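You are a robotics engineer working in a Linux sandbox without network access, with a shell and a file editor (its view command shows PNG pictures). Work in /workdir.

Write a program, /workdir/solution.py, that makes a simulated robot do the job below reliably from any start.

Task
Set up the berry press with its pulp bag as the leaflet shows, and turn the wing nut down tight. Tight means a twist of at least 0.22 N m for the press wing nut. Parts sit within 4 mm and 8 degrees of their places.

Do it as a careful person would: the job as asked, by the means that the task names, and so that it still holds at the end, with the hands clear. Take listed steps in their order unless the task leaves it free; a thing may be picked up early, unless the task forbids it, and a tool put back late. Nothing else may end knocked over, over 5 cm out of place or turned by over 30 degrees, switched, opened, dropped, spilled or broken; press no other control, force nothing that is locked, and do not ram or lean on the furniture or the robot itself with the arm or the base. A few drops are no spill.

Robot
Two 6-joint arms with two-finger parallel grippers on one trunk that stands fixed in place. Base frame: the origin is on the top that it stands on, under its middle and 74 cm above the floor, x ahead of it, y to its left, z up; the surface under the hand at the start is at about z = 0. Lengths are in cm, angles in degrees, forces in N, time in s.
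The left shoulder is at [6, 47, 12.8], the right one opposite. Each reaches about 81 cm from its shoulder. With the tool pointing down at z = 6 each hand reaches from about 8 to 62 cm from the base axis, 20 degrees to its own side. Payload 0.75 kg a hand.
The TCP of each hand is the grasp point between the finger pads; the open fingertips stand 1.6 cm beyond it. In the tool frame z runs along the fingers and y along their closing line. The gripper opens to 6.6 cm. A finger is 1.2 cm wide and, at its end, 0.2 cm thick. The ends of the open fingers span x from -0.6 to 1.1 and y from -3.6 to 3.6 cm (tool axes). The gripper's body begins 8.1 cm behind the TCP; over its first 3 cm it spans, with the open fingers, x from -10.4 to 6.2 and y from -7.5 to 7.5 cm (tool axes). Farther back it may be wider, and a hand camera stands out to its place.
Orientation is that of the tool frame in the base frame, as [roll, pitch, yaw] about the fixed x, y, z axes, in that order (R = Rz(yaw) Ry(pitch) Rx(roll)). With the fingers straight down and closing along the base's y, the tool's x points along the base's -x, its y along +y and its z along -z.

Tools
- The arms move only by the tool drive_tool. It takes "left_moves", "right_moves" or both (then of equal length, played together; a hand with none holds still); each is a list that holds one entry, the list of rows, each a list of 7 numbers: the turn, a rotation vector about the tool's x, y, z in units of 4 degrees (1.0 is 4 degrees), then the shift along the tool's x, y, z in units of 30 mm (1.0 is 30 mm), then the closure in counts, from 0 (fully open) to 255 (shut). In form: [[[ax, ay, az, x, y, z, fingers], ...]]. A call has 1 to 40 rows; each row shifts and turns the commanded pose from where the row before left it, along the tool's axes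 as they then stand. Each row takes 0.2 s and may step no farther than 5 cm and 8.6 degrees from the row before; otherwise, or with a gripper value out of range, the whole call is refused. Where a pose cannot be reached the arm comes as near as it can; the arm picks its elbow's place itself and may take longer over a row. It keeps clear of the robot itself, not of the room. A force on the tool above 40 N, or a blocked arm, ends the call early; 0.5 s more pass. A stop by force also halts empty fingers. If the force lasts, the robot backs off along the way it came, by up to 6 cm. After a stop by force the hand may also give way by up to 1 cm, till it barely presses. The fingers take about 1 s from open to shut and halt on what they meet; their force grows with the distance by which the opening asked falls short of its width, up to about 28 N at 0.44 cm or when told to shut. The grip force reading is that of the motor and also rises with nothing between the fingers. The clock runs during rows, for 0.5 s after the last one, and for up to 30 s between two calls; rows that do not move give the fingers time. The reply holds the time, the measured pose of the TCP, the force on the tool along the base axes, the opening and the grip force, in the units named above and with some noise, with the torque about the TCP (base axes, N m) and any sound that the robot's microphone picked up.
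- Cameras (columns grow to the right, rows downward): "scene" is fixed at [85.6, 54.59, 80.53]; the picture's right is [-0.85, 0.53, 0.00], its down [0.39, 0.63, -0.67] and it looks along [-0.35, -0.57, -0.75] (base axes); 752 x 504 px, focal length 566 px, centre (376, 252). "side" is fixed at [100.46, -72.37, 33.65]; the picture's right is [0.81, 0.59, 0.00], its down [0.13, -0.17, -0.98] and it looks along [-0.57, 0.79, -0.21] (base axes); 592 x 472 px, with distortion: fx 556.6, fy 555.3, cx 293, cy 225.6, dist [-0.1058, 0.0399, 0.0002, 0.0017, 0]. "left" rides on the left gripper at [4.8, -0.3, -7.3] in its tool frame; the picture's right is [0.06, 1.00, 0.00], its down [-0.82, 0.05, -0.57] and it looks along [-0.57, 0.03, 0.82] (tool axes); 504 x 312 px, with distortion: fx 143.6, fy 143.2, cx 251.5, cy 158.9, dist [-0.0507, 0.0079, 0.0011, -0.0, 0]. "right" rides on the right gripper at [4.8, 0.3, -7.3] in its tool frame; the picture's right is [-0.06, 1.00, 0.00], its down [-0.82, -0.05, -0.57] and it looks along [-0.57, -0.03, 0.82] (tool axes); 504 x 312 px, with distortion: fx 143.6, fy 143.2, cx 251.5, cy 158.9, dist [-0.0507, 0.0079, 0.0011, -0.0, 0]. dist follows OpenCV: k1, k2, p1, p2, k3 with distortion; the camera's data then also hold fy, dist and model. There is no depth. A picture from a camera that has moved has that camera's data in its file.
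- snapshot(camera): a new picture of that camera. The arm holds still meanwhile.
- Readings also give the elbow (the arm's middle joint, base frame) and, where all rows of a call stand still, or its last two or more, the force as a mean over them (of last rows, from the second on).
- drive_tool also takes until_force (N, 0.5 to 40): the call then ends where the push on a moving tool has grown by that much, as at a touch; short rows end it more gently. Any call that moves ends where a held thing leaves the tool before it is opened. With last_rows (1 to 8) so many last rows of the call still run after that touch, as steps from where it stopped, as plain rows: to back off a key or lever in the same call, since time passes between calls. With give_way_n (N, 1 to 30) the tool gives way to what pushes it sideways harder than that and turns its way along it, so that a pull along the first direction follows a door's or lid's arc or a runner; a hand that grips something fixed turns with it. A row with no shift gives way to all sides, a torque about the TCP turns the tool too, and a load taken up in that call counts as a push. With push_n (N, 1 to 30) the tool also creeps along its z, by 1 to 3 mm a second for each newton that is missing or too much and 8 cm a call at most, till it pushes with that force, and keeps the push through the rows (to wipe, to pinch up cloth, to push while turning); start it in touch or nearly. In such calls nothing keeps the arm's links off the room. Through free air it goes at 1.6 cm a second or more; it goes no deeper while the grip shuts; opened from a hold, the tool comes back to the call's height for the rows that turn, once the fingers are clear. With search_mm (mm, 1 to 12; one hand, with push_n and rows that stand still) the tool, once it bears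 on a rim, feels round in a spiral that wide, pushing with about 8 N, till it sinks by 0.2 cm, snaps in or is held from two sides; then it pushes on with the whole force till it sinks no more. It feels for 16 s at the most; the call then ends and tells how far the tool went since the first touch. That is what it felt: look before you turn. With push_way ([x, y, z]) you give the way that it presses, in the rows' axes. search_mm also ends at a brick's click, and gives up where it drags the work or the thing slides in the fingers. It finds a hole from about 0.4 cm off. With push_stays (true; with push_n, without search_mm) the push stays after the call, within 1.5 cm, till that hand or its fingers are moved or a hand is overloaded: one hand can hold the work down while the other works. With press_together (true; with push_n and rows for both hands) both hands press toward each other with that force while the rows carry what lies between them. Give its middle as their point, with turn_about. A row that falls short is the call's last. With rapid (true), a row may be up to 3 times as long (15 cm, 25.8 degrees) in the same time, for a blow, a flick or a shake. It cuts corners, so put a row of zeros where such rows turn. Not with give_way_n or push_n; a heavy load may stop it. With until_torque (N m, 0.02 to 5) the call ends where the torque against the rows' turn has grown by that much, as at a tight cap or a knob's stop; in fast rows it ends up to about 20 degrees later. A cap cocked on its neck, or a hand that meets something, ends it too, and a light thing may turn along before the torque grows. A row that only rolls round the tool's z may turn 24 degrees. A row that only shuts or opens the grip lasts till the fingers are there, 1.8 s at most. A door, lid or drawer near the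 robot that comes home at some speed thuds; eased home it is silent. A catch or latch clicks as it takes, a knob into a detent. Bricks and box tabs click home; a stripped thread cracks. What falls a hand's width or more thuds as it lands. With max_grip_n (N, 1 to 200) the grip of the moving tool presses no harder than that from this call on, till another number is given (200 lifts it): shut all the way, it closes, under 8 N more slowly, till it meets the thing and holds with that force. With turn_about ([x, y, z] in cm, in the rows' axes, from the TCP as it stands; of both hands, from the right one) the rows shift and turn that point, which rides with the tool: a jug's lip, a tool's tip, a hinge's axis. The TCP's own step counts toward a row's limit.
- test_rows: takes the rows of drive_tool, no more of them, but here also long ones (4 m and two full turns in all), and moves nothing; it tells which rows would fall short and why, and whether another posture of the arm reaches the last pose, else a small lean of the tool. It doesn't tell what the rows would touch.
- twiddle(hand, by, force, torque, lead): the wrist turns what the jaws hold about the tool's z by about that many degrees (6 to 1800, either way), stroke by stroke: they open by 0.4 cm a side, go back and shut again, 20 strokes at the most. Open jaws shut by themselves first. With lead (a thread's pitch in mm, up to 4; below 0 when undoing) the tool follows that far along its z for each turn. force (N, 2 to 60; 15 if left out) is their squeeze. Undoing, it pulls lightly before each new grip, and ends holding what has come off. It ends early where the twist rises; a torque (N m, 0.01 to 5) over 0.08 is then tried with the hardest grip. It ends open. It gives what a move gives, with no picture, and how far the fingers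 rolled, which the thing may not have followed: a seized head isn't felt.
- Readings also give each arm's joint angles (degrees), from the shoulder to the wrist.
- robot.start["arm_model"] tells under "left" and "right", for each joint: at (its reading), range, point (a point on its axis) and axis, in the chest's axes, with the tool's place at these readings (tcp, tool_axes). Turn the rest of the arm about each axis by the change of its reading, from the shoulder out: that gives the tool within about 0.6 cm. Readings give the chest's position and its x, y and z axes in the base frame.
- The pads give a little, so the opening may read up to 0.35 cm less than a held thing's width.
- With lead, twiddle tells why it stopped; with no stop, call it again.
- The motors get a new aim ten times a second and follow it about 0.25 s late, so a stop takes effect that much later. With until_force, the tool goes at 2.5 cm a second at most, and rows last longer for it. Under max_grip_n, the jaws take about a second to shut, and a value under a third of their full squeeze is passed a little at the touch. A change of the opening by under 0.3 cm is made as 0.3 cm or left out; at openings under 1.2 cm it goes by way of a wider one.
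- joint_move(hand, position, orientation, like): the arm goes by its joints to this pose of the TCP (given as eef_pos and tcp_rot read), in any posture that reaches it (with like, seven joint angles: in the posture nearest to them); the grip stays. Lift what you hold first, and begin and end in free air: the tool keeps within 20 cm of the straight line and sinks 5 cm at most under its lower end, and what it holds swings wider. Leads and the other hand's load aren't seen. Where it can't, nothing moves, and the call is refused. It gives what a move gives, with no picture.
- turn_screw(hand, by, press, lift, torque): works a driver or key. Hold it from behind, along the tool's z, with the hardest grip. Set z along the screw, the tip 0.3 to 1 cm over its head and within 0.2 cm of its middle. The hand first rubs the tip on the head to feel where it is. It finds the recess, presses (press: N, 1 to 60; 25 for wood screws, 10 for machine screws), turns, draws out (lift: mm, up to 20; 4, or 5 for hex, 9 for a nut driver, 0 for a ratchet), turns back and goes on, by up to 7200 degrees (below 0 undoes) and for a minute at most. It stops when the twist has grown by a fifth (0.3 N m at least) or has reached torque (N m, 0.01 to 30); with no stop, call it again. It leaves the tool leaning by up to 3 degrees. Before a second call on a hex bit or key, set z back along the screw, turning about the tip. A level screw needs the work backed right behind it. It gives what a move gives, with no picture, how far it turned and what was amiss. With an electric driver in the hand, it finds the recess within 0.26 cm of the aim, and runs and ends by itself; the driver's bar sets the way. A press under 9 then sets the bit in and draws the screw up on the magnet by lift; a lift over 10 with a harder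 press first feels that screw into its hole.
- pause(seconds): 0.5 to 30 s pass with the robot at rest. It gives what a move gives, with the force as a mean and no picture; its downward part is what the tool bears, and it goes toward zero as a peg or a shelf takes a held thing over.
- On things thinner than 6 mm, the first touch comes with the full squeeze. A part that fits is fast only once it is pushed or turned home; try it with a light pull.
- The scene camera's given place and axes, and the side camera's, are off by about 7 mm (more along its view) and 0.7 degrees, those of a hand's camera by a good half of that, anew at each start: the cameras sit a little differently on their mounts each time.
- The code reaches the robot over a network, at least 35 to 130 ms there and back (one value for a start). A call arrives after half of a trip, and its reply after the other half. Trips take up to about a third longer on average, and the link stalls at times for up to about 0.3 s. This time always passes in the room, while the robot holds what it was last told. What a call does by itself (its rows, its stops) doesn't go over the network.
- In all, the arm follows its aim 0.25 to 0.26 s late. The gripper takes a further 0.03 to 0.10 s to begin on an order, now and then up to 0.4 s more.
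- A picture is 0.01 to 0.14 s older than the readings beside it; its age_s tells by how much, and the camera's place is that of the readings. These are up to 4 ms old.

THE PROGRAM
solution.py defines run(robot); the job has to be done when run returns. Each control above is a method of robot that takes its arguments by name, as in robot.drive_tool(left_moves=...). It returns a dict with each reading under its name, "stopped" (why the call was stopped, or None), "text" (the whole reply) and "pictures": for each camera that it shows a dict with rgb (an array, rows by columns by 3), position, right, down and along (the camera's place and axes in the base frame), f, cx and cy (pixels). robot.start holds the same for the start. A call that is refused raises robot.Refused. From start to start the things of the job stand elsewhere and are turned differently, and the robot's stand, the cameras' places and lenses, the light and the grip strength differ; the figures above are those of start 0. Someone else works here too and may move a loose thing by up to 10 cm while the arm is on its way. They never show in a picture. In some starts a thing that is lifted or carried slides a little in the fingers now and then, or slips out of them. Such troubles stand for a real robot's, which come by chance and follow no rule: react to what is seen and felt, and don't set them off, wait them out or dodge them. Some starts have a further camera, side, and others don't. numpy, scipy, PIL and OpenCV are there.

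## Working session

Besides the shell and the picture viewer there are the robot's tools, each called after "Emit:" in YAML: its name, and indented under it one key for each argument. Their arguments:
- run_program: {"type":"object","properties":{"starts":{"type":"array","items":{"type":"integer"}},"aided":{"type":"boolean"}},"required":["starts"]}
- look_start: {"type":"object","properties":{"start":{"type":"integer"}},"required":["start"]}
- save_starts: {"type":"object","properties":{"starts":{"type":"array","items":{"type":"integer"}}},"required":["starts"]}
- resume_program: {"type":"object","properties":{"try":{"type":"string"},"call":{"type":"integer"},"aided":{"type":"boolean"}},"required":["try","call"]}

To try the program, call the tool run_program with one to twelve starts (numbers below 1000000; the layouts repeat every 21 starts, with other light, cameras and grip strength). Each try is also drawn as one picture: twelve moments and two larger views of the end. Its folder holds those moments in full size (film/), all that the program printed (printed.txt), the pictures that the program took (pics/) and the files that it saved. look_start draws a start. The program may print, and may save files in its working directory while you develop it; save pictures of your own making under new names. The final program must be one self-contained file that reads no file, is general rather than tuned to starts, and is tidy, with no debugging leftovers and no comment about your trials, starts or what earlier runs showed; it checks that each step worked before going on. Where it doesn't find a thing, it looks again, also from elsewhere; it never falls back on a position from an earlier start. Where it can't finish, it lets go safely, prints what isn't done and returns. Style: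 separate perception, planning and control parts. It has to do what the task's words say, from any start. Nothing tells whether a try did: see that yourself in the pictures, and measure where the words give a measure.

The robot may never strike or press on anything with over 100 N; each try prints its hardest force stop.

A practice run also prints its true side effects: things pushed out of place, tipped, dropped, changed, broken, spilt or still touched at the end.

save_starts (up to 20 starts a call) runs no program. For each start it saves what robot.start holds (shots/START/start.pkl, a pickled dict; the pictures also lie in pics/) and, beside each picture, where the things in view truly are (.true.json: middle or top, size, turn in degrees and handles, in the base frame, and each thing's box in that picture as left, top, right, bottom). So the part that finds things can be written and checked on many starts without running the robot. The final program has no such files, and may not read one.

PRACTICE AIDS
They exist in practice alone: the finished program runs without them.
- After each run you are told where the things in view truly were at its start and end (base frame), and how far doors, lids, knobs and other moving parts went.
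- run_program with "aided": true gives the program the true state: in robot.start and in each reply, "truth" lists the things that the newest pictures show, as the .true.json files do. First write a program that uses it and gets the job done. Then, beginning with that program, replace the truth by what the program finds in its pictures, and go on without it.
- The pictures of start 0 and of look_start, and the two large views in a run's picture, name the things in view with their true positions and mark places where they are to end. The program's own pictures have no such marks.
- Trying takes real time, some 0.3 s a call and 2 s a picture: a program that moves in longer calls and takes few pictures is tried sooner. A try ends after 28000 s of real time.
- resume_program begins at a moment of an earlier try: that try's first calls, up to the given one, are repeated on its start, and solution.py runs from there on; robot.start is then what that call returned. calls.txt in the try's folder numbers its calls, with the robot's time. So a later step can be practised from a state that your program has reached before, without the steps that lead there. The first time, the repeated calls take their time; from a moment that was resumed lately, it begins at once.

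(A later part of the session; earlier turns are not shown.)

```bash
cd /workdir && ls && wc -l src/*.py && cat src/a0_geometry.py src/a1_kit.py
```

```text
build.py
dev.py
ed.py
ex5.py
ex6.py
ex7.py
ex8.py
ex9.py
exlib.py
logger.py
mont.py
old
pics
raw.py
runs
shots
show.py
solution.py
src
start0
t1.py
t2.py
t3.py
t4.py
t5.py
t6.py
t7.py
tl.py
tmp
tr.py
xlib.py
  279 src/a0_geometry.py
  119 src/a1_kit.py
   69 src/b0_belief.py
  228 src/b1_vision.py
  141 src/b2_search.py
  210 src/b3_world.py
  304 src/c0_planning.py
  136 src/d0_control.py
  230 src/e0_task.py
 1716 total
"""Assemble the berry press and tighten its wing nut.

Geometry    poses, the shapes of the kit, the arms' kinematics
Perception  one Kalman filter for arms, cameras and parts, fed by edges in the pictures
Planning    grips and routes that are in reach and keep clear of everything
Control     servoing of the soft joints, and the guarded moves built on it
Task        the leaflet's steps, each one checked and repeated where needed
"""
import itertools
from collections import Counter, namedtuple
from contextlib import suppress
from dataclasses import dataclass
from functools import lru_cache, partial, reduce

import cv2
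import numpy as np
from scipy.spatial.transform import Rotation

# =============================================================================
# Geometry: poses are 4 x 4 matrices, lengths are cm
# =============================================================================

UP = np.array([0.0, 0.0, 1.0])
DOWN = np.diag([-1.0, 1.0, -1.0])
SAME = np.eye(4)


def rot(axis, degrees):
    c, s = np.cos(np.radians(degrees)), np.sin(np.radians(degrees))
    if axis == "x":
        return np.array([[1, 0, 0], [0, c, -s], [0, s, c]])
    if axis == "y":
        return np.array([[c, 0, s], [0, 1, 0], [-s, 0, c]])
    return np.array([[c, -s, 0], [s, c, 0], [0, 0, 1]])


def pose(position=(0, 0, 0), axes=SAME[:3, :3]):
    T = np.eye(4)
    T[:3, :3], T[:3, 3] = axes, position
    return T


def turn(axis, degrees):
    return pose(axes=rot(axis, degrees))


def flat_pose(x, y, z, yaw=0.0):
    return pose((x, y, z), rot("z", yaw))


def inv(T):
    return pose(-T[:3, :3].T @ T[:3, 3], T[:3, :3].T)


def apply(T, points):
    return np.asarray(points, float) @ T[:3, :3].T + T[:3, 3]


def shifted(T, shift):
    return pose(T[:3, 3] + shift, T[:3, :3])


def exp_rot(vector):
    return cv2.Rodrigues(np.asarray(vector, float))[0]


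def log_rot(axes):
    return Rotation.from_matrix(axes).as_rotvec()


def moved(T, twist):
    """T shifted by twist[:3] and turned about its own origin by twist[3:] (outer axes, rad)."""
    return pose(T[:3, 3] + twist[:3], exp_rot(twist[3:]) @ T[:3, :3])


def twist_between(A, B):
    """The twist that takes pose A to pose B."""
    return np.r_[B[:3, 3] - A[:3, 3], log_rot(B[:3, :3] @ A[:3, :3].T)]


def gap_between(A, B):
    """How far two poses are apart: (cm, degrees)."""
    cosine = (np.sum(A[:3, :3] * B[:3, :3]) - 1) / 2
    return np.linalg.norm(B[:3, 3] - A[:3, 3]), np.degrees(np.arccos(np.clip(cosine, -1, 1)))


def line_between(A, B, step, angle=4.0):
    """Poses on the straight way from A (left out) to B."""
    twist, n = twist_between(A, B), int(np.max(np.divide(gap_between(A, B), (step, angle)))) + 1
    return [moved(A, twist * k / n) for k in range(1, n + 1)]


def swung(T, centre, degrees):
    """T turned about the upright axis through a point."""
    return pose(centre, rot("z", degrees)) @ shifted(T, -np.asarray(centre))


def unit(vectors):
    vectors = np.asarray(vectors, float)
    return vectors / (np.linalg.norm(vectors, axis=-1, keepdims=True) + 1e-12)


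def heading(vector):
    return np.degrees(np.arctan2(vector[1], vector[0]))


def yaw_of(T):
    return heading(T[:3, 0])


def tilt_of(T):
    return np.degrees(np.arccos(np.clip(T[2, 2], -1, 1)))


def wrap(degrees, period=360.0):
    return (degrees + period / 2) % period - period / 2


def lean_axes(towards, lean):
    """Tool axes with the fingers leaning by `lean` from straight down towards a heading."""
    return rot("z", towards) @ rot("y", -lean) @ DOWN


def triangulate(outline):
    """Ear clipping of a simple anticlockwise polygon."""
    def bend(a, b, c):
        return (b[0] - a[0]) * (c[1] - a[1]) - (b[1] - a[1]) * (c[0] - a[0])

    def is_ear(ear):
        a, b, c = (outline[i] for i in ear)
        return bend(a, b, c) > 1e-9 and not any(
            min(bend(a, b, outline[i]), bend(b, c, outline[i]), bend(c, a, outline[i])) > -1e-9
            for i in left if i not in ear)

    left, triangles = list(range(len(outline))), []
    while len(left) > 2:
        triangles.append(next(filter(is_ear, ((left[k - 2], left[k - 1], left[k]) for k in range(len(left))))))
        left.remove(triangles[-1][1])
    return triangles


def outline_distance(outline, u, v):
    """Signed distance of flat points from a polygon."""
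    corners = np.asarray(outline, float)
    su, sv = (np.roll(corners, -1, 0) - corners).T
    du, dv = u[:, None] - corners[:, 0], v[:, None] - corners[:, 1]
    along = np.clip((du * su + dv * sv) / (su * su + sv * sv), 0, 1)
    crossings = (((dv < 0) != (dv < sv)) & ((su * dv > sv * du) == (sv > 0))).sum(1)
    return np.sqrt(((du - along * su) ** 2 + (dv - along * sv) ** 2).min(1)) * (1 - 2 * (crossings % 2))


Solid = namedtuple("Solid", "points faces stuff distance")


def prism(outline, low, high, stuff, place=SAME):
    """An anticlockwise outline in xy, raised from z = low to z = high."""
    def distance(points):
        x, y, z = apply(inv(place), points).T
        side, end = outline_distance(outline, x, y), np.maximum(low - z, z - high)
        return np.hypot(np.maximum(side, 0), np.maximum(end, 0)) + np.minimum(np.maximum(side, end), 0)

    n, caps = len(outline), triangulate(outline)
    faces = [t[::-1] for t in caps] + [tuple(i + n for i in t) for t in caps]
    for i in range(n):
        j = (i + 1) % n
        faces += [(i, j, j + n), (i, j + n, i + n)]
    return Solid(apply(place, [(x, y, z) for z in (low, high) for x, y in outline]), np.array(faces), stuff, distance)


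def box(x0, x1, y0, y1, z0, z1, stuff, place=SAME):
    return prism([(x0, y0), (x1, y0), (x1, y1), (x0, y1)], z0, z1, stuff, place)


def upright_prism(outline, y0, y1, stuff):
    """An anticlockwise outline in xz, reaching from y = y0 to y = y1."""
    return prism(outline, -y1, -y0, stuff, turn("x", 90))


def turned(profile, stuff, sides=24, place=SAME):
    """A solid of revolution about z from a closed anticlockwise (radius, z) profile."""
    def distance(points):
        x, y, z = apply(inv(place), points).T
        return outline_distance(profile, np.hypot(x, y), z)

    angles = np.arange(sides) * 2 * np.pi / sides
    grow = 1 + (np.pi / sides) ** 2 / 3
    corners = [(grow * r * np.cos(a), grow * r * np.sin(a), z) for r, z in profile for a in angles]
    faces = []
    for i, k in itertools.product(range(len(profile)), range(sides)):
        j = (i + 1) % len(profile)
        a, b, c, d = (row * sides + (col % sides if profile[row][0] else 0)
                      for row, col in ((i, k), (i, k + 1), (j, k + 1), (j, k)))
        faces += [t for t in ((a, b, c), (a, c, d)) if len(set(t)) == 3]
    return Solid(apply(place, corners), np.array(faces), stuff, distance)


def tube(inner, outer, low, high, stuff, sides=24, place=SAME):
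    return turned([(inner, low), (outer, low), (outer, high), (inner, high)], stuff, sides, place)


class Mesh:
    """Solids as triangles, with the edges that a picture can show and points spread over the skin."""

    def __init__(self, *solids, smooth=False):
        self.solids = solids
        starts = np.cumsum([0] + [len(s.points) for s in solids])
        self.points = np.vstack([s.points for s in solids])
        self.faces = np.vstack([s.faces + k for s, k in zip(solids, starts)])
        self.stuff = np.concatenate([[s.stuff] * len(s.faces) for s in solids])
        a, b, c = self.points[self.faces].transpose(1, 0, 2)
        spans = np.cross(b - a, c - a)
        self.normals = unit(spans)
        self.offsets = (self.normals * a).sum(1)
        face_of = {(t[k - 1], t[k]): i for i, t in enumerate(self.faces.tolist()) for k in range(3)}
        edges = np.array([(i, j, f, face_of[j, i]) for (i, j), f in face_of.items() if i < j and (j, i) in face_of])
        bend = (self.normals[edges[:, 2]] * self.normals[edges[:, 3]]).sum(1)
        self.edges = edges[bend < 0.9999]
        self.sharp = bend[bend < 0.9999] < (-1 if smooth else 0.78)
        self.centre = (self.points.min(0) + self.points.max(0)) / 2
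        self.half = self.points.max(0) - self.centre
        self.radius = np.linalg.norm(self.points - self.centre, axis=1).max()
        area = np.cumsum(np.linalg.norm(spans, axis=1))
        self.skin_faces = np.searchsorted(area, (np.arange(300) + 0.5) / 300 * area[-1])
        shares = np.random.default_rng(0).dirichlet([1, 1, 1], 300)
        self.skin = (self.points[self.faces[self.skin_faces]] * shares[:, :, None]).sum(1)

    def distance(self, points):
        """Signed distance of points in the mesh's axes; a lower bound for those over 2.5 cm away."""
        result = np.linalg.norm(np.maximum(np.abs(points - self.centre) - self.half, 0), axis=1)
        near = result < 2.5
        if near.any():
            result[near] = np.min([solid.distance(points[near]) for solid in self.solids], 0)
        return result


class Linkage:
    """An arm's kinematics. Joints in degrees: waist, shoulder, elbow, forearm roll, wrist, hand roll."""

    UPPER, FOREARM, HAND = np.array([6.0, 0.0, 30.0]), 30.0, 20.0
    TOOL = pose((HAND, 0, 0), rot("y", 90))
    LOW = np.array([-170, -70, 20, -168, 12, -168])
    HIGH = np.array([170, 66, 165, 168, 122, 168])

    def __init__(self, shoulder):
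        self.shoulder = np.asarray(shoulder, float)

    def links(self, q):
        return [pose(self.shoulder, rot("z", q[0])), turn("y", q[1]), pose(self.UPPER, rot("y", q[2] - 90)),
                pose((self.FOREARM, 0, 0), rot("x", q[3])), turn("y", q[4]), turn("x", q[5]) @ self.TOOL]

    def forward(self, q):
        return reduce(np.matmul, self.links(q))

    def inverse(self, T):
        """Joints for a tool pose or an array of them; beyond reach the arm comes out stretched."""
        x, y, z = np.moveaxis(T[..., :3, 3] - self.HAND * T[..., :3, 2] - self.shoulder, -1, 0)
        upper, crank = np.linalg.norm(self.UPPER), np.arctan2(self.UPPER[0], self.UPPER[2])
        cosine = (x * x + y * y + z * z - upper ** 2 - self.FOREARM ** 2) / (2 * upper * self.FOREARM)
        bend, waist = np.arccos(np.clip(cosine, -1, 1)), np.arctan2(y, x)
        rise = np.arctan2(z, np.hypot(x, y)) + np.arctan2(np.sin(bend), upper / self.FOREARM + np.cos(bend))
        cw, sw, cp, sp = np.cos(waist), np.sin(waist), np.cos(bend - rise), np.sin(bend - rise)
        forearm = np.stack([cw * cp, sw * cp, -sp, -sw, cw, 0 * cw, cw * sp, sw * sp, cp], -1)
        M = forearm.reshape(x.shape + (3, 3)) @ T[..., :3, :3] @ self.TOOL[:3, :3].T
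        return np.degrees(np.stack([waist, np.pi / 2 - crank - rise, bend + crank,
                                    np.arctan2(M[..., 1, 0], -M[..., 2, 0]), np.arccos(np.clip(M[..., 0, 0], -1, 1)),
                                    np.arctan2(M[..., 0, 1], M[..., 0, 2])], -1))

    def jacobian(self, q):
        """The tool's twist for one degree at each joint."""
        return np.column_stack([twist_between(self.forward(q), self.forward(q + step)) for step in np.eye(6)])

    def allows(self, q, margin=0.0):
        return ((q >= self.LOW + margin) & (q <= self.HIGH - margin)).all(-1)

    def strain(self, q):
        """A cost for postures: it grows towards the joints' ends and is infinite close to them."""
        room = np.minimum(q - self.LOW, self.HIGH - q)
        cost = (np.maximum(1 - room / [20, 20, 35, 80, 25, 40], 0) ** 2).sum(-1) + np.abs(q[..., 3]) / 400
        return np.where((room > [2, 3, 8, 6, 3, 6]).all(-1), cost, np.inf)


# =============================================================================
# Geometry: the shapes of the kit and of the hands
# =============================================================================

RED, PINK, WHITE, BLACK, BRASS, BROWN, PINE, STEEL, MAT, PAPER, TABLE = range(11)

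BOARD_TOP = 0.9
PAN_FLOOR, ROD_TOP, ROD_RADIUS = 2.8, 16.8, 0.56
THREAD_TOP, NUT_HOME, PITCH = 16.0, 14.9, 0.175
WIDEST = 6.6


def base_mesh():
    pan = turned([(0, 2.35), (7.88, 2.35), (7.88, 4.0), (7.43, 4.0), (7.43, PAN_FLOOR), (0, PAN_FLOOR)], RED, 48)
    feet = [box(5.8, 7.4, -0.8, 0.8, 0, 2.35, RED, turn("z", yaw)) for yaw in (30, 150, 270)]
    drain = tube(0, 0.24, 0.7, PAN_FLOOR + 0.01, STEEL, 12, turn("z", -16) @ pose((6.75, 0, 0)))
    return Mesh(pan, *feet, drain, tube(0, ROD_RADIUS, PAN_FLOOR, 7.3, RED, 16),
                tube(0, ROD_RADIUS, 7.3, ROD_TOP, STEEL, 16))


def grate_mesh():
    return Mesh(turned([(0.66, 0), (5.25, 0), (5.25, 0.53), (1.2, 0.53), (1.2, 2.55), (0.66, 2.55)], WHITE, 36))


def bag_mesh():
    upper = [(4.93, 3.3), (4.7, 3.75), (4.1, 4.0), (2.1, 4.0), (1.58, 3.75), (1.42, 3.2)]
    return Mesh(turned(upper + [(r, 4 - z) for r, z in upper[::-1]], PINK, 28), smooth=True)


def drum_mesh():
    return Mesh(tube(5.42, 6.14, 0, 6.98, PINE, 40), *(tube(6.14, 6.24, z, z + 0.9, STEEL, 40) for z in (0.75, 5.35)))


def plate_mesh():
    def arc(radius, n):
        edge = np.arcsin(0.06 / radius)
        return [(radius * np.cos(t), radius * np.sin(t)) for t in np.linspace(edge, np.pi - edge, n)]

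    half = [(3.69, 0.98), (3.69, 3.17), (3.12, 3.17), (3.12, 2.58), (1.07, 2.58), (1.07, 3.17)]
    batten = upright_prism(half + [(-x, z) for x, z in half[::-1]], 1.8, 3.39, PINE)
    return Mesh(prism(arc(5.2, 19) + arc(0.75, 7)[::-1], 0, 0.98, BROWN), batten)


def block_mesh():
    return Mesh(box(-0.88, 0.88, -4.49, 4.49, 0, 1.98, BROWN))


def yoke_mesh():
    half = [(3.2, 0.6), (3.2, 0), (3.79, 0), (3.79, 1.28)]
    return Mesh(upright_prism(half + [(-x, z) for x, z in half[::-1]], -1.79, 1.79, BLACK),
                tube(0.68, 1.28, 1.28, 2.48, BLACK))


def ring_mesh():
    return Mesh(tube(0.68, 1.58, 0, 1.0, BRASS))


def nut_mesh():
    wing = [(1.1, 0.3), (2.85, 0.3), (3.27, 0.72), (3.27, 2.55), (2.65, 2.78), (1.1, 1.85)]
    return Mesh(tube(0.65, 1.28, 0, 1.98, RED), upright_prism(wing, -0.38, 0.38, RED),
                upright_prism([(-x, z) for x, z in wing[::-1]], -0.38, 0.38, RED))


def board_mesh():
    return Mesh(box(-34, 34, -26.5, 26.5, -BOARD_TOP, 0, PINE), box(-33.45, 33.45, -25.95, 25.95, -0.5, 0.01, MAT))


def leaflet_mesh():
    sheet = [(-9.6, 0), (-9.5, 0), (5.4, 26.55), (5.3, 26.55)]
    return Mesh(prism(sheet, -21.05, 21.05, PAPER, turn("z", 90) @ turn("x", 90)))


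@dataclass(eq=False)
class Kind:
    name: str
    mesh: Mesh
    period: int           # the turn about z after which it looks the same (0: it is round)
    seats: tuple = ()     # where the leaflet puts it, in the axes of the press's base
    tumbles: tuple = ()   # the ways it can lie on the table other than upright
    squeeze: float = 200  # the greatest grip force that it may get


SIDEWAYS, OVERTURNED = turn("x", 90), turn("x", 180)
BOARD = Kind("board", board_mesh(), 180)
LEAFLET = Kind("leaflet", leaflet_mesh(), 360)
BASE = Kind("base", base_mesh(), 0)
GRATE = Kind("grate", grate_mesh(), 0, (flat_pose(0, 0, PAN_FLOOR),))
BAG = Kind("bag", bag_mesh(), 0, (flat_pose(0, 0, 3.4),), squeeze=12)
DRUM = Kind("drum", drum_mesh(), 0, (flat_pose(0, 0, PAN_FLOOR),))
PLATE = Kind("plate", plate_mesh(), 360, (flat_pose(0, 0, 7.4), flat_pose(0, 0, 7.4, 180)))
BLOCK = Kind("block", block_mesh(), 180, (flat_pose(-2.1, 0, 10), flat_pose(2.1, 0, 10)))
YOKE = Kind("yoke", yoke_mesh(), 180, (flat_pose(0, 0, 11.4),), (SIDEWAYS,))
RING = Kind("ring", ring_mesh(), 0, (flat_pose(0, 0, 13.9),), (SIDEWAYS,))
NUT = Kind("nut", nut_mesh(), 180, tuple(flat_pose(0, 0, THREAD_TOP, yaw) for yaw in range(0, 180, 12)),
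           (SIDEWAYS, turn("y", 15) @ SIDEWAYS, turn("y", -15) @ SIDEWAYS))
STEPS = (GRATE, BAG, DRUM, PLATE, BLOCK, YOKE, RING, NUT)

FINGER_TIP = np.array([(-0.21, -0.02, 1.6), (0.81, -0.02, 1.6), (0.81, 0.01, 1.6), (-0.21, 0.01, 1.6)])
FINGER_ROOT = np.array([(-2.79, 0.69, -5.5), (1.83, 0.7, -4.3), (1.83, 3.08, -4.3), (-2.79, 3.38, -5.5)])


def finger_meshes(side):
    """A finger's wedge and its knuckle in the tool's axes, the tip's inner face at y = 0."""
    wedge = Solid(np.vstack([FINGER_TIP, FINGER_ROOT]), box(0, 1, 0, 1, 0, 1, BLACK).faces[:, ::-1], BLACK, None)
    knuckle = [tube(0, 1.1, 0.55, 2.7, BLACK, 12, pose((1.65, 0, -4.75), rot("x", -90))),
               box(-2.6, 1.9, 0.55, 3.0, -8.1, -4.3, BLACK)]
    return [Mesh(*(s._replace(points=s.points * [1, side, 1], faces=s.faces[:, ::side]) for s in solids), smooth=True)
            for solids in ([wedge], knuckle)]


FINGERS = {side: finger_meshes(side) for side in (1, -1)}
PAD = Mesh(box(-0.6, 0.8, 0, 0.2, 0.6, 1.6, BLACK))
PALM = Mesh(box(-3.1, 3.1, -7.5, 7.5, -10.2, -8.1, BLACK), box(-10.6, -3.8, -2.3, 2.3, -14, -9.3, BLACK),
            box(-3.8, 2.3, -2.5, 2.5, -22, -10.2, BLACK))
LENS = Mesh(box(3, 6.2, -1.2, 1.2, -9.5, -7.3, BLACK))
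FOREARM = Mesh(box(-3, 30, -2.7, 2.7, -2.7, 2.7, BLACK))
UPPER_ARM = Mesh(box(-3, 3, -3.5, 3.5, -3, 33, BLACK))
```

```bash
cd /workdir && cat src/c0_planning.py
```

```text
# =============================================================================
# Planning: clearance and routes
# =============================================================================

PINCH = np.array([0.2, 0.0, 1.15])
BACK_OFF = 4.5
UNSAFE = 0.4
HAND_BOX = Mesh(box(-3, 6.2, -6.5, 6.5, -9.5, 1.6, BLACK))


@lru_cache(None)
def cloud(mesh, spacing):
    """Points all over a mesh, its corners first."""
    points = [mesh.points]
    for corners in mesh.points[mesh.faces]:
        n = int(2 * np.linalg.norm(corners - np.roll(corners, 1, 0), axis=1).max() / spacing) + 1
        points.append(np.array([(i, j, n - i - j) for i in range(n + 1) for j in range(n + 1 - i)]) @ corners / n)
    points = np.vstack(points)
    return points[np.unique(np.round(points / spacing), axis=0, return_index=True)[1]]


@lru_cache(None)
def hand_cloud(width):
    """Points on the hand in the tool's axes, and how far each may stray: the farther from the pinch, the more."""
    points = [cloud(PALM, 1.4), cloud(LENS, 1.0)]
    for side, (wedge, knuckle) in FINGERS.items():
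        finger = np.vstack([cloud(PAD, 0.3) * (1, side, 1), cloud(wedge, 0.55), cloud(knuckle, 0.9)])
        points.append(finger + (0, side * (width / 2 + 0.05), 0))
    points = np.vstack(points)
    return points, 0.15 + 0.03 * (1.6 - points[:, 2])


def backed_off(T, distance=BACK_OFF):
    return T @ pose((0, 0, -distance))


class Room:
    """What is in the way of one arm just now."""

    def __init__(self, world, hand, without=None):
        self.hand, self.board = hand, world.board.T
        self.obstacles = [(thing.mesh, inv(thing.T), 1.0 * (thing is world.leaflet)) for thing in world.things
                          if thing.known and thing.holder is not hand and thing not in (without, world.board)]
        for other in world.hands.values():
            if other is not hand:
                self.obstacles += [(body.mesh, inv(body.T), 1.5) for body in other.bodies()[:3]]
                self.obstacles.append((HAND_BOX, inv(other.tool()), 1.0))
        self.load = [apply(thing.place.T, cloud(thing.mesh, 0.9)) for thing in world.things
                     if thing.holder is hand and thing is not without]

    def gaps(self, points):
        """The distance of each point from the nearest thing."""
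        return np.min([mesh.distance(apply(T, points)) - margin for mesh, T, margin in self.obstacles], 0)

    def probe(self, T, width):
        """For points on the arm and its load: their distance from things and from the table, and how far they stray."""
        points, strays = hand_cloud(round(width, 1))
        elbow = reduce(np.matmul, self.hand.linkage.links(self.hand.linkage.inverse(T))[:3])
        points = np.vstack([apply(T, np.vstack([points] + self.load)), apply(elbow, cloud(FOREARM, 3.0))])
        strays = np.r_[strays, np.full(sum(map(len, self.load)), 0.3), np.full(len(cloud(FOREARM, 3.0)), 1.0)]
        return self.gaps(points), points[:, 2] - BOARD_TOP * (past_edge(self.board, points)[0] < strays), strays

    def clearance(self, T, width):
        """The room to spare in cm with the tool at T."""
        gaps, heights, strays = self.probe(T, width)
        return (np.minimum(gaps, heights) - strays).min()

    def safety(self, T, width):
        """The room with the tool at T, in units of how far the arm strays. Being near the table does no harm."""
        gaps, heights, strays = self.probe(T, width)
        return (gaps / strays).min() if (heights > 2.5 * strays - 0.3).all() else 0.0

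    def route(self, start, end, width):
        """Joint angles to pass through on a clear way between two postures, or None."""
        linkage = self.hand.linkage
        ends = [linkage.forward(q) for q in (start, end)]
        tight = [self.clearance(self.hand.tool(q), width) for q in (start, end)]

        @lru_cache(None)
        def spare(q):
            """The room at a posture; near a cramped end, as little as there is counts as plenty."""
            room, T = self.clearance(self.hand.tool(q), width), linkage.forward(q)
            excused = any(room > least - 0.15 + 0.1 * gap_between(T, E)[0] for least, E in zip(tight, ends))
            return np.inf if excused else room

        def clear_of(T, back, height):
            T = backed_off(T, back)
            return linkage.inverse(shifted(T, max(height - T[2, 3], 0) * UP))

        exits = [[clear_of(T, back, height) for T, back in zip(ends, backs)]
                 for backs in ((0, 0), (4, 0), (0, 4), (4, 4)) for height in (9, 15, 21, 26, 31)]
        detours = [[]] + exits + [[first, ready_posture(self.hand), last] for first, last in exits]
        offsets = np.random.default_rng(0).normal((0, -12, 0, 0, 0, 0), 15, (3 * len(exits), 6))
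        detours += [[first, (first + last) / 2 + offset, last] for (first, last), offset in zip(3 * exits, offsets)]
        for margin, vias in itertools.product((1.5, 0.6, 0.0), detours):
            stops = [start] + [q for q in vias if linkage.allows(q)] + [end]
            probes = [tuple(q) for a, b in zip(stops, stops[1:]) for q in joint_line(a, b, 1.2)]
            if all(spare(q) > margin for first in (3, 1, 2, 0) for q in probes[first::4]):
                return stops
        return None


def joint_line(a, b, step, eased=False):
    """Postures from a (left out) to b, between which the hand moves by about `step` cm."""
    shares = np.linspace(0, 1, int(np.linalg.norm((b - a) * (1, 1, 0.7, 0.4, 0.4, 0.35)) / step) + 2 + 2 * eased)[1:]
    return a + np.outer(0.5 - 0.5 * np.cos(np.pi * shares) if eased else shares, b - a)


def ready_posture(hand):
    """High over the hand's own end of the board, clear of the other arm and looking down on the parts."""
    side = np.sign(hand.linkage.shoulder[1])
    return hand.linkage.inverse(pose((42, 33 * side, 27), lean_axes(-35 * side, 15)))


# =============================================================================
# Planning: grips, and where to take a part up and put it down
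# =============================================================================

# tool: the tool's pose in the part's axes. width: what the fingers close on.
Grip = namedtuple("Grip", "tool width cost")
# opening: how far the fingers open to take the part. source, target: its poses. seats: whether the target is a seat.
Transfer = namedtuple("Transfer", "cost thing hand grip opening source target seats")


def pinches(mesh, point, across, width, cost=0.0, depth=0.0):
    """Grips from all round a point, with the fingers closing along a heading and reaching on by `depth`."""
    def fits(tool):
        points = hand_cloud(round(width + 0.4, 1))[0]
        return all(mesh.distance(apply(backed_off(tool, back), points)).min() > 0.1 for back in (0, 1.5))

    grips = [Grip(pose(point, lean_axes(across + side, lean)) @ pose(depth * UP - PINCH), width,
                  cost + 0.15 * (lean < 0) + (lean / 130) ** 2) for side in (-90, 90) for lean in range(-180, 180, 9)]
    return [grip for grip in grips if fits(grip.tool)]


def wall_pinches(point, lean, cost):
    """Grips on the bag's wall, leaning away from its middle so that the hand keeps clear of the spindle."""
    return [Grip(pose(point, lean_axes(180, lean) @ rot("z", roll)) @ pose(-PINCH), 4.25, cost) for roll in (-90, 90)]


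@lru_cache(None)
def grips_of(kind):
    """The grips that a part offers."""
    at = partial(pinches, kind.mesh)
    return {
        GRATE: lambda: at((0, 0, 1.6), 90, 2.4),
        BAG: lambda: wall_pinches((3.15, 0, 1.95), 25, 0.0) + wall_pinches((3.35, 0, 2.5), 29, 4.0),
        DRUM: lambda: at((5.76, 0, 6.1), 0, 1.0, depth=0.7),
        PLATE: lambda: [grip for x, z in ((-2, 2), (-0.6, 2.2), (0.6, 2.2), (2, 2))
                        for grip in at((x, 2.6, z), 90, 1.6, 0.1 * abs(x))],
        BLOCK: lambda: [grip for y in (-3, -2, -1, 1, 2, 3) for grip in at((0, y, 1.65), 0, 1.78, 0.06 * y * y)],
        YOKE: lambda: [grip for across in range(0, 180, 30) for grip in at((0, 0, 2.25), across, 2.56, 0.6)]
                      + at((0, 0, 1.0), 90, 3.58),
        RING: lambda: at((0, 0, 0.9), 90, 3.16),
        NUT: lambda: at((0, 0, 1.1), 90, 2.56),
    }[kind]()


def alike(kind, T):
    """The poses in which a part looks the same as at T."""
    return [T @ turn("z", yaw) for yaw in range(0, 360, kind.period or 12)]


def poise(kind):
    """How a part is held over its seat. The bag is tipped towards the hand to leave the inner finger room."""
    return pose((0, 0, 0.7), rot("y", 9)) if kind is BAG else SAME


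def rise_from(world, kind, T):
    """How far a part at T has to go straight up to be free."""
    x, y, z = apply(inv(world.base.T), T[:3, 3])
    if np.hypot(x, y) < (5 if kind is DRUM else 1.5) and kind not in (PLATE, BLOCK):
        return max(ROD_TOP - z, 0) + 1.5
    return 4.5 if z > PAN_FLOOR else 3.5


def free_spots(room, mesh, count=10):
    """Points on the board, well apart, with room for a part."""
    cells = TABLE_GRID[::3, ::3].reshape(-1, 3) + BOARD_TOP * UP
    cells = cells[(past_edge(room.board, cells)[0] < -mesh.half.max() - 1) & (cells[:, 0] > room.board[0, 3] - 12)]
    gaps, spots = np.minimum(room.gaps(cells + UP), room.gaps(cells + 3 * UP)), []
    while len(spots) < count and gaps.max() > mesh.half.max() + 1.5:
        spots.append(cells[gaps.argmax()])
        gaps[np.linalg.norm(cells - spots[-1], axis=1) < 11] = 0
    return spots


class TransferPlanner:
    """Finds the next leg of a part's cheapest way to a seat: straight there, or by a place on the board.

    A table holds what each hand and grip costs at each place. It starts with the joints' strain alone, and
    the room for the hand is worked out only for entries that lie on the best way so far.
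    """

    REGRASP = 1.5

    def __init__(self, world, thing, seats, whim=0.0):
        kind, held = thing.kind, thing.holder in world.hands.values()
        rooms = {hand: Room(world, hand, thing) for hand in world.hands.values()}
        self.thing, self.seats, self.openings = thing, len(seats), {}
        self.rows = [(room, grip) for room in rooms.values() for grip in grips_of(kind)]
        if held:
            self.rows.append((rooms[thing.holder], Grip(inv(thing.place.T), thing.holder.width, 0.0)))
        parks = [flat_pose(*spot, yaw) @ pose(-kind.mesh.centre * (1, 1, 0))
                 for spot in free_spots(self.rows[0][0], kind.mesh) for yaw in range(0, kind.period or 1, 20)]
        places = [thing.T] + [world.base.T @ seat for seat in seats] + parks
        self.rises = np.array([rise_from(world, kind, T) for T in places])
        self.poses = np.array([alike(kind, T) for T in places])
        self.poses[1:1 + self.seats] = self.poses[1:1 + self.seats] @ poise(kind)
        self.costs = np.array([self.strains(*row) for row in self.rows])
        self.costs += whim * np.random.default_rng(round(100 * whim)).random(self.costs.shape)
        if held:
            self.costs[:, 0] = np.inf
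            self.costs[-1, 0, 0], self.openings[len(self.rows) - 1, 0, 0] = 0.0, None

    def strains(self, room, grip):
        tools, linkage = self.poses @ grip.tool, room.hand.linkage
        downward = tools[..., 2, 2] < -0.25
        costs, tools = np.full(downward.shape, np.inf), tools[downward]
        raised = tools.copy()
        raised[:, 2, 3] += self.rises[np.nonzero(downward)[0]]
        costs[downward] = linkage.strain(linkage.inverse(np.array([tools, raised, backed_off(tools)]))).max(0)
        return costs + grip.cost / 2

    def examine(self, row, place, twin):
        """Add to an entry what the lack of room costs there, at the best opening of the fingers."""
        room, grip = self.rows[row]
        T, best, safety = self.poses[place, twin] @ grip.tool, (np.inf, None), np.inf
        lifts = [(shifted(T, share * self.rises[place] * UP), grip.width) for share in (0.5, 1)]
        for gap in (0.3, 0.55, 0.9):
            opening = min(grip.width + 2 * gap, WIDEST)
            for probe in [(backed_off(T, share * BACK_OFF), opening) for share in (0, 0.3, 1)] + lifts:
                safety = min(safety, room.safety(*probe)) if safety >= UNSAFE else 0.0
            cost, lifts = 2 * max(1 - safety / 5, 0) ** 2 + 2 * (0.9 - gap) ** 2, []
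            if safety < UNSAFE or cost > best[0]:
                break
            best = cost, opening
        self.costs[row, place, twin] += best[0]
        self.openings[row, place, twin] = best[1]

    def solve(self):
        """The first leg of the cheapest way and that way's cost, or None."""
        costs, goals = self.costs.min(2), slice(1, 1 + self.seats)
        while True:
            firsts = costs[:, :1] + costs
            seconds = costs + costs[:, goals].min(1, keepdims=True, initial=50.0) + self.REGRASP
            seconds[:, 0], seconds[:, goals] = np.inf, 0.0
            totals = firsts.min(0) + seconds.min(0)
            place = totals.argmin()
            if totals[place] == np.inf:
                return None
            first, second = firsts[:, place].argmin(), seconds[:, place].argmin()
            way = [(first, 0), (first, place)]
            if place > self.seats > 0 and totals[place] < 50:
                way += [(second, place), (second, 1 + costs[second, goals].argmin())]
            way = [(*entry, self.costs[entry].argmin()) for entry in way]
            doubtful = [entry for entry in way if entry not in self.openings]
            if not doubtful:
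                room, grip = self.rows[first]
                return Transfer(totals[place], self.thing, room.hand, grip, self.openings[way[0]],
                                self.poses[way[0][1:]], self.poses[way[1][1:]], place <= self.seats)
            entry = min(doubtful, key=lambda entry: entry[1] or self.seats + 0.5)
            self.examine(*entry)
            costs[entry[:2]] = self.costs[entry[:2]].min()


def way_in(room, mesh, T):
    """The pose close to T, shifted and turned on the level, in which a part has most room."""
    points = cloud(mesh, 0.4)
    points = points[room.gaps(apply(T, points)) < 0.45]
    if not len(points):
        return T
    draws = np.vstack([np.zeros(6), np.random.default_rng(0).normal(0, (1, 1, 0, 0, 0, 1), (250, 6))])
    poses = [moved(T, draw * (0.15, 0.15, 0, 0, 0, 0.04)) for draw in draws]
    gaps = room.gaps(np.vstack([apply(P, points) for P in poses])).reshape(len(poses), -1)
    return poses[np.argmin((np.maximum(0.15 - gaps.min(1), 0) / 0.04) ** 2 + (draws ** 2).sum(1))]


class Fork:
    """The open fingers astride the nut's hub, as nearly upright as the arm reaches; rolling the hand turns the nut."""

    OPENING, HEIGHT, LIFT = 4.2, 2.2, 3.2
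    FIRST_ROLL, LAST_ROLL, SLACK = -75, 160, 55

    def __init__(self, world):
        self.nut = world.all(NUT)[0]
        options = []
        for self.hand, self.lean in itertools.product(world.hands.values(), range(0, 37, 2)):
            strain = self.hand.linkage.strain(self.hand.joints_for(self.tool(0, self.LIFT)))
            options.append((strain + (self.lean / 30) ** 2, self.hand, self.lean))
        _, self.hand, self.lean = min(options, key=lambda option: option[0])

    def towards(self):
        return heading(self.nut.T[:3, 3] - self.hand.linkage.shoulder)

    def tool(self, roll, lift=0.0):
        axes = lean_axes(self.towards(), self.lean) @ rot("z", roll)
        return pose(self.nut.T[:3, 3] + (self.HEIGHT + lift) * UP, axes) @ pose((-PINCH[0], 0, 0))

    def entry(self):
        """The earliest roll at which the fingers pass between the wings."""
        return (self.towards() - yaw_of(self.nut.T) - self.FIRST_ROLL) % 180 + self.FIRST_ROLL
```

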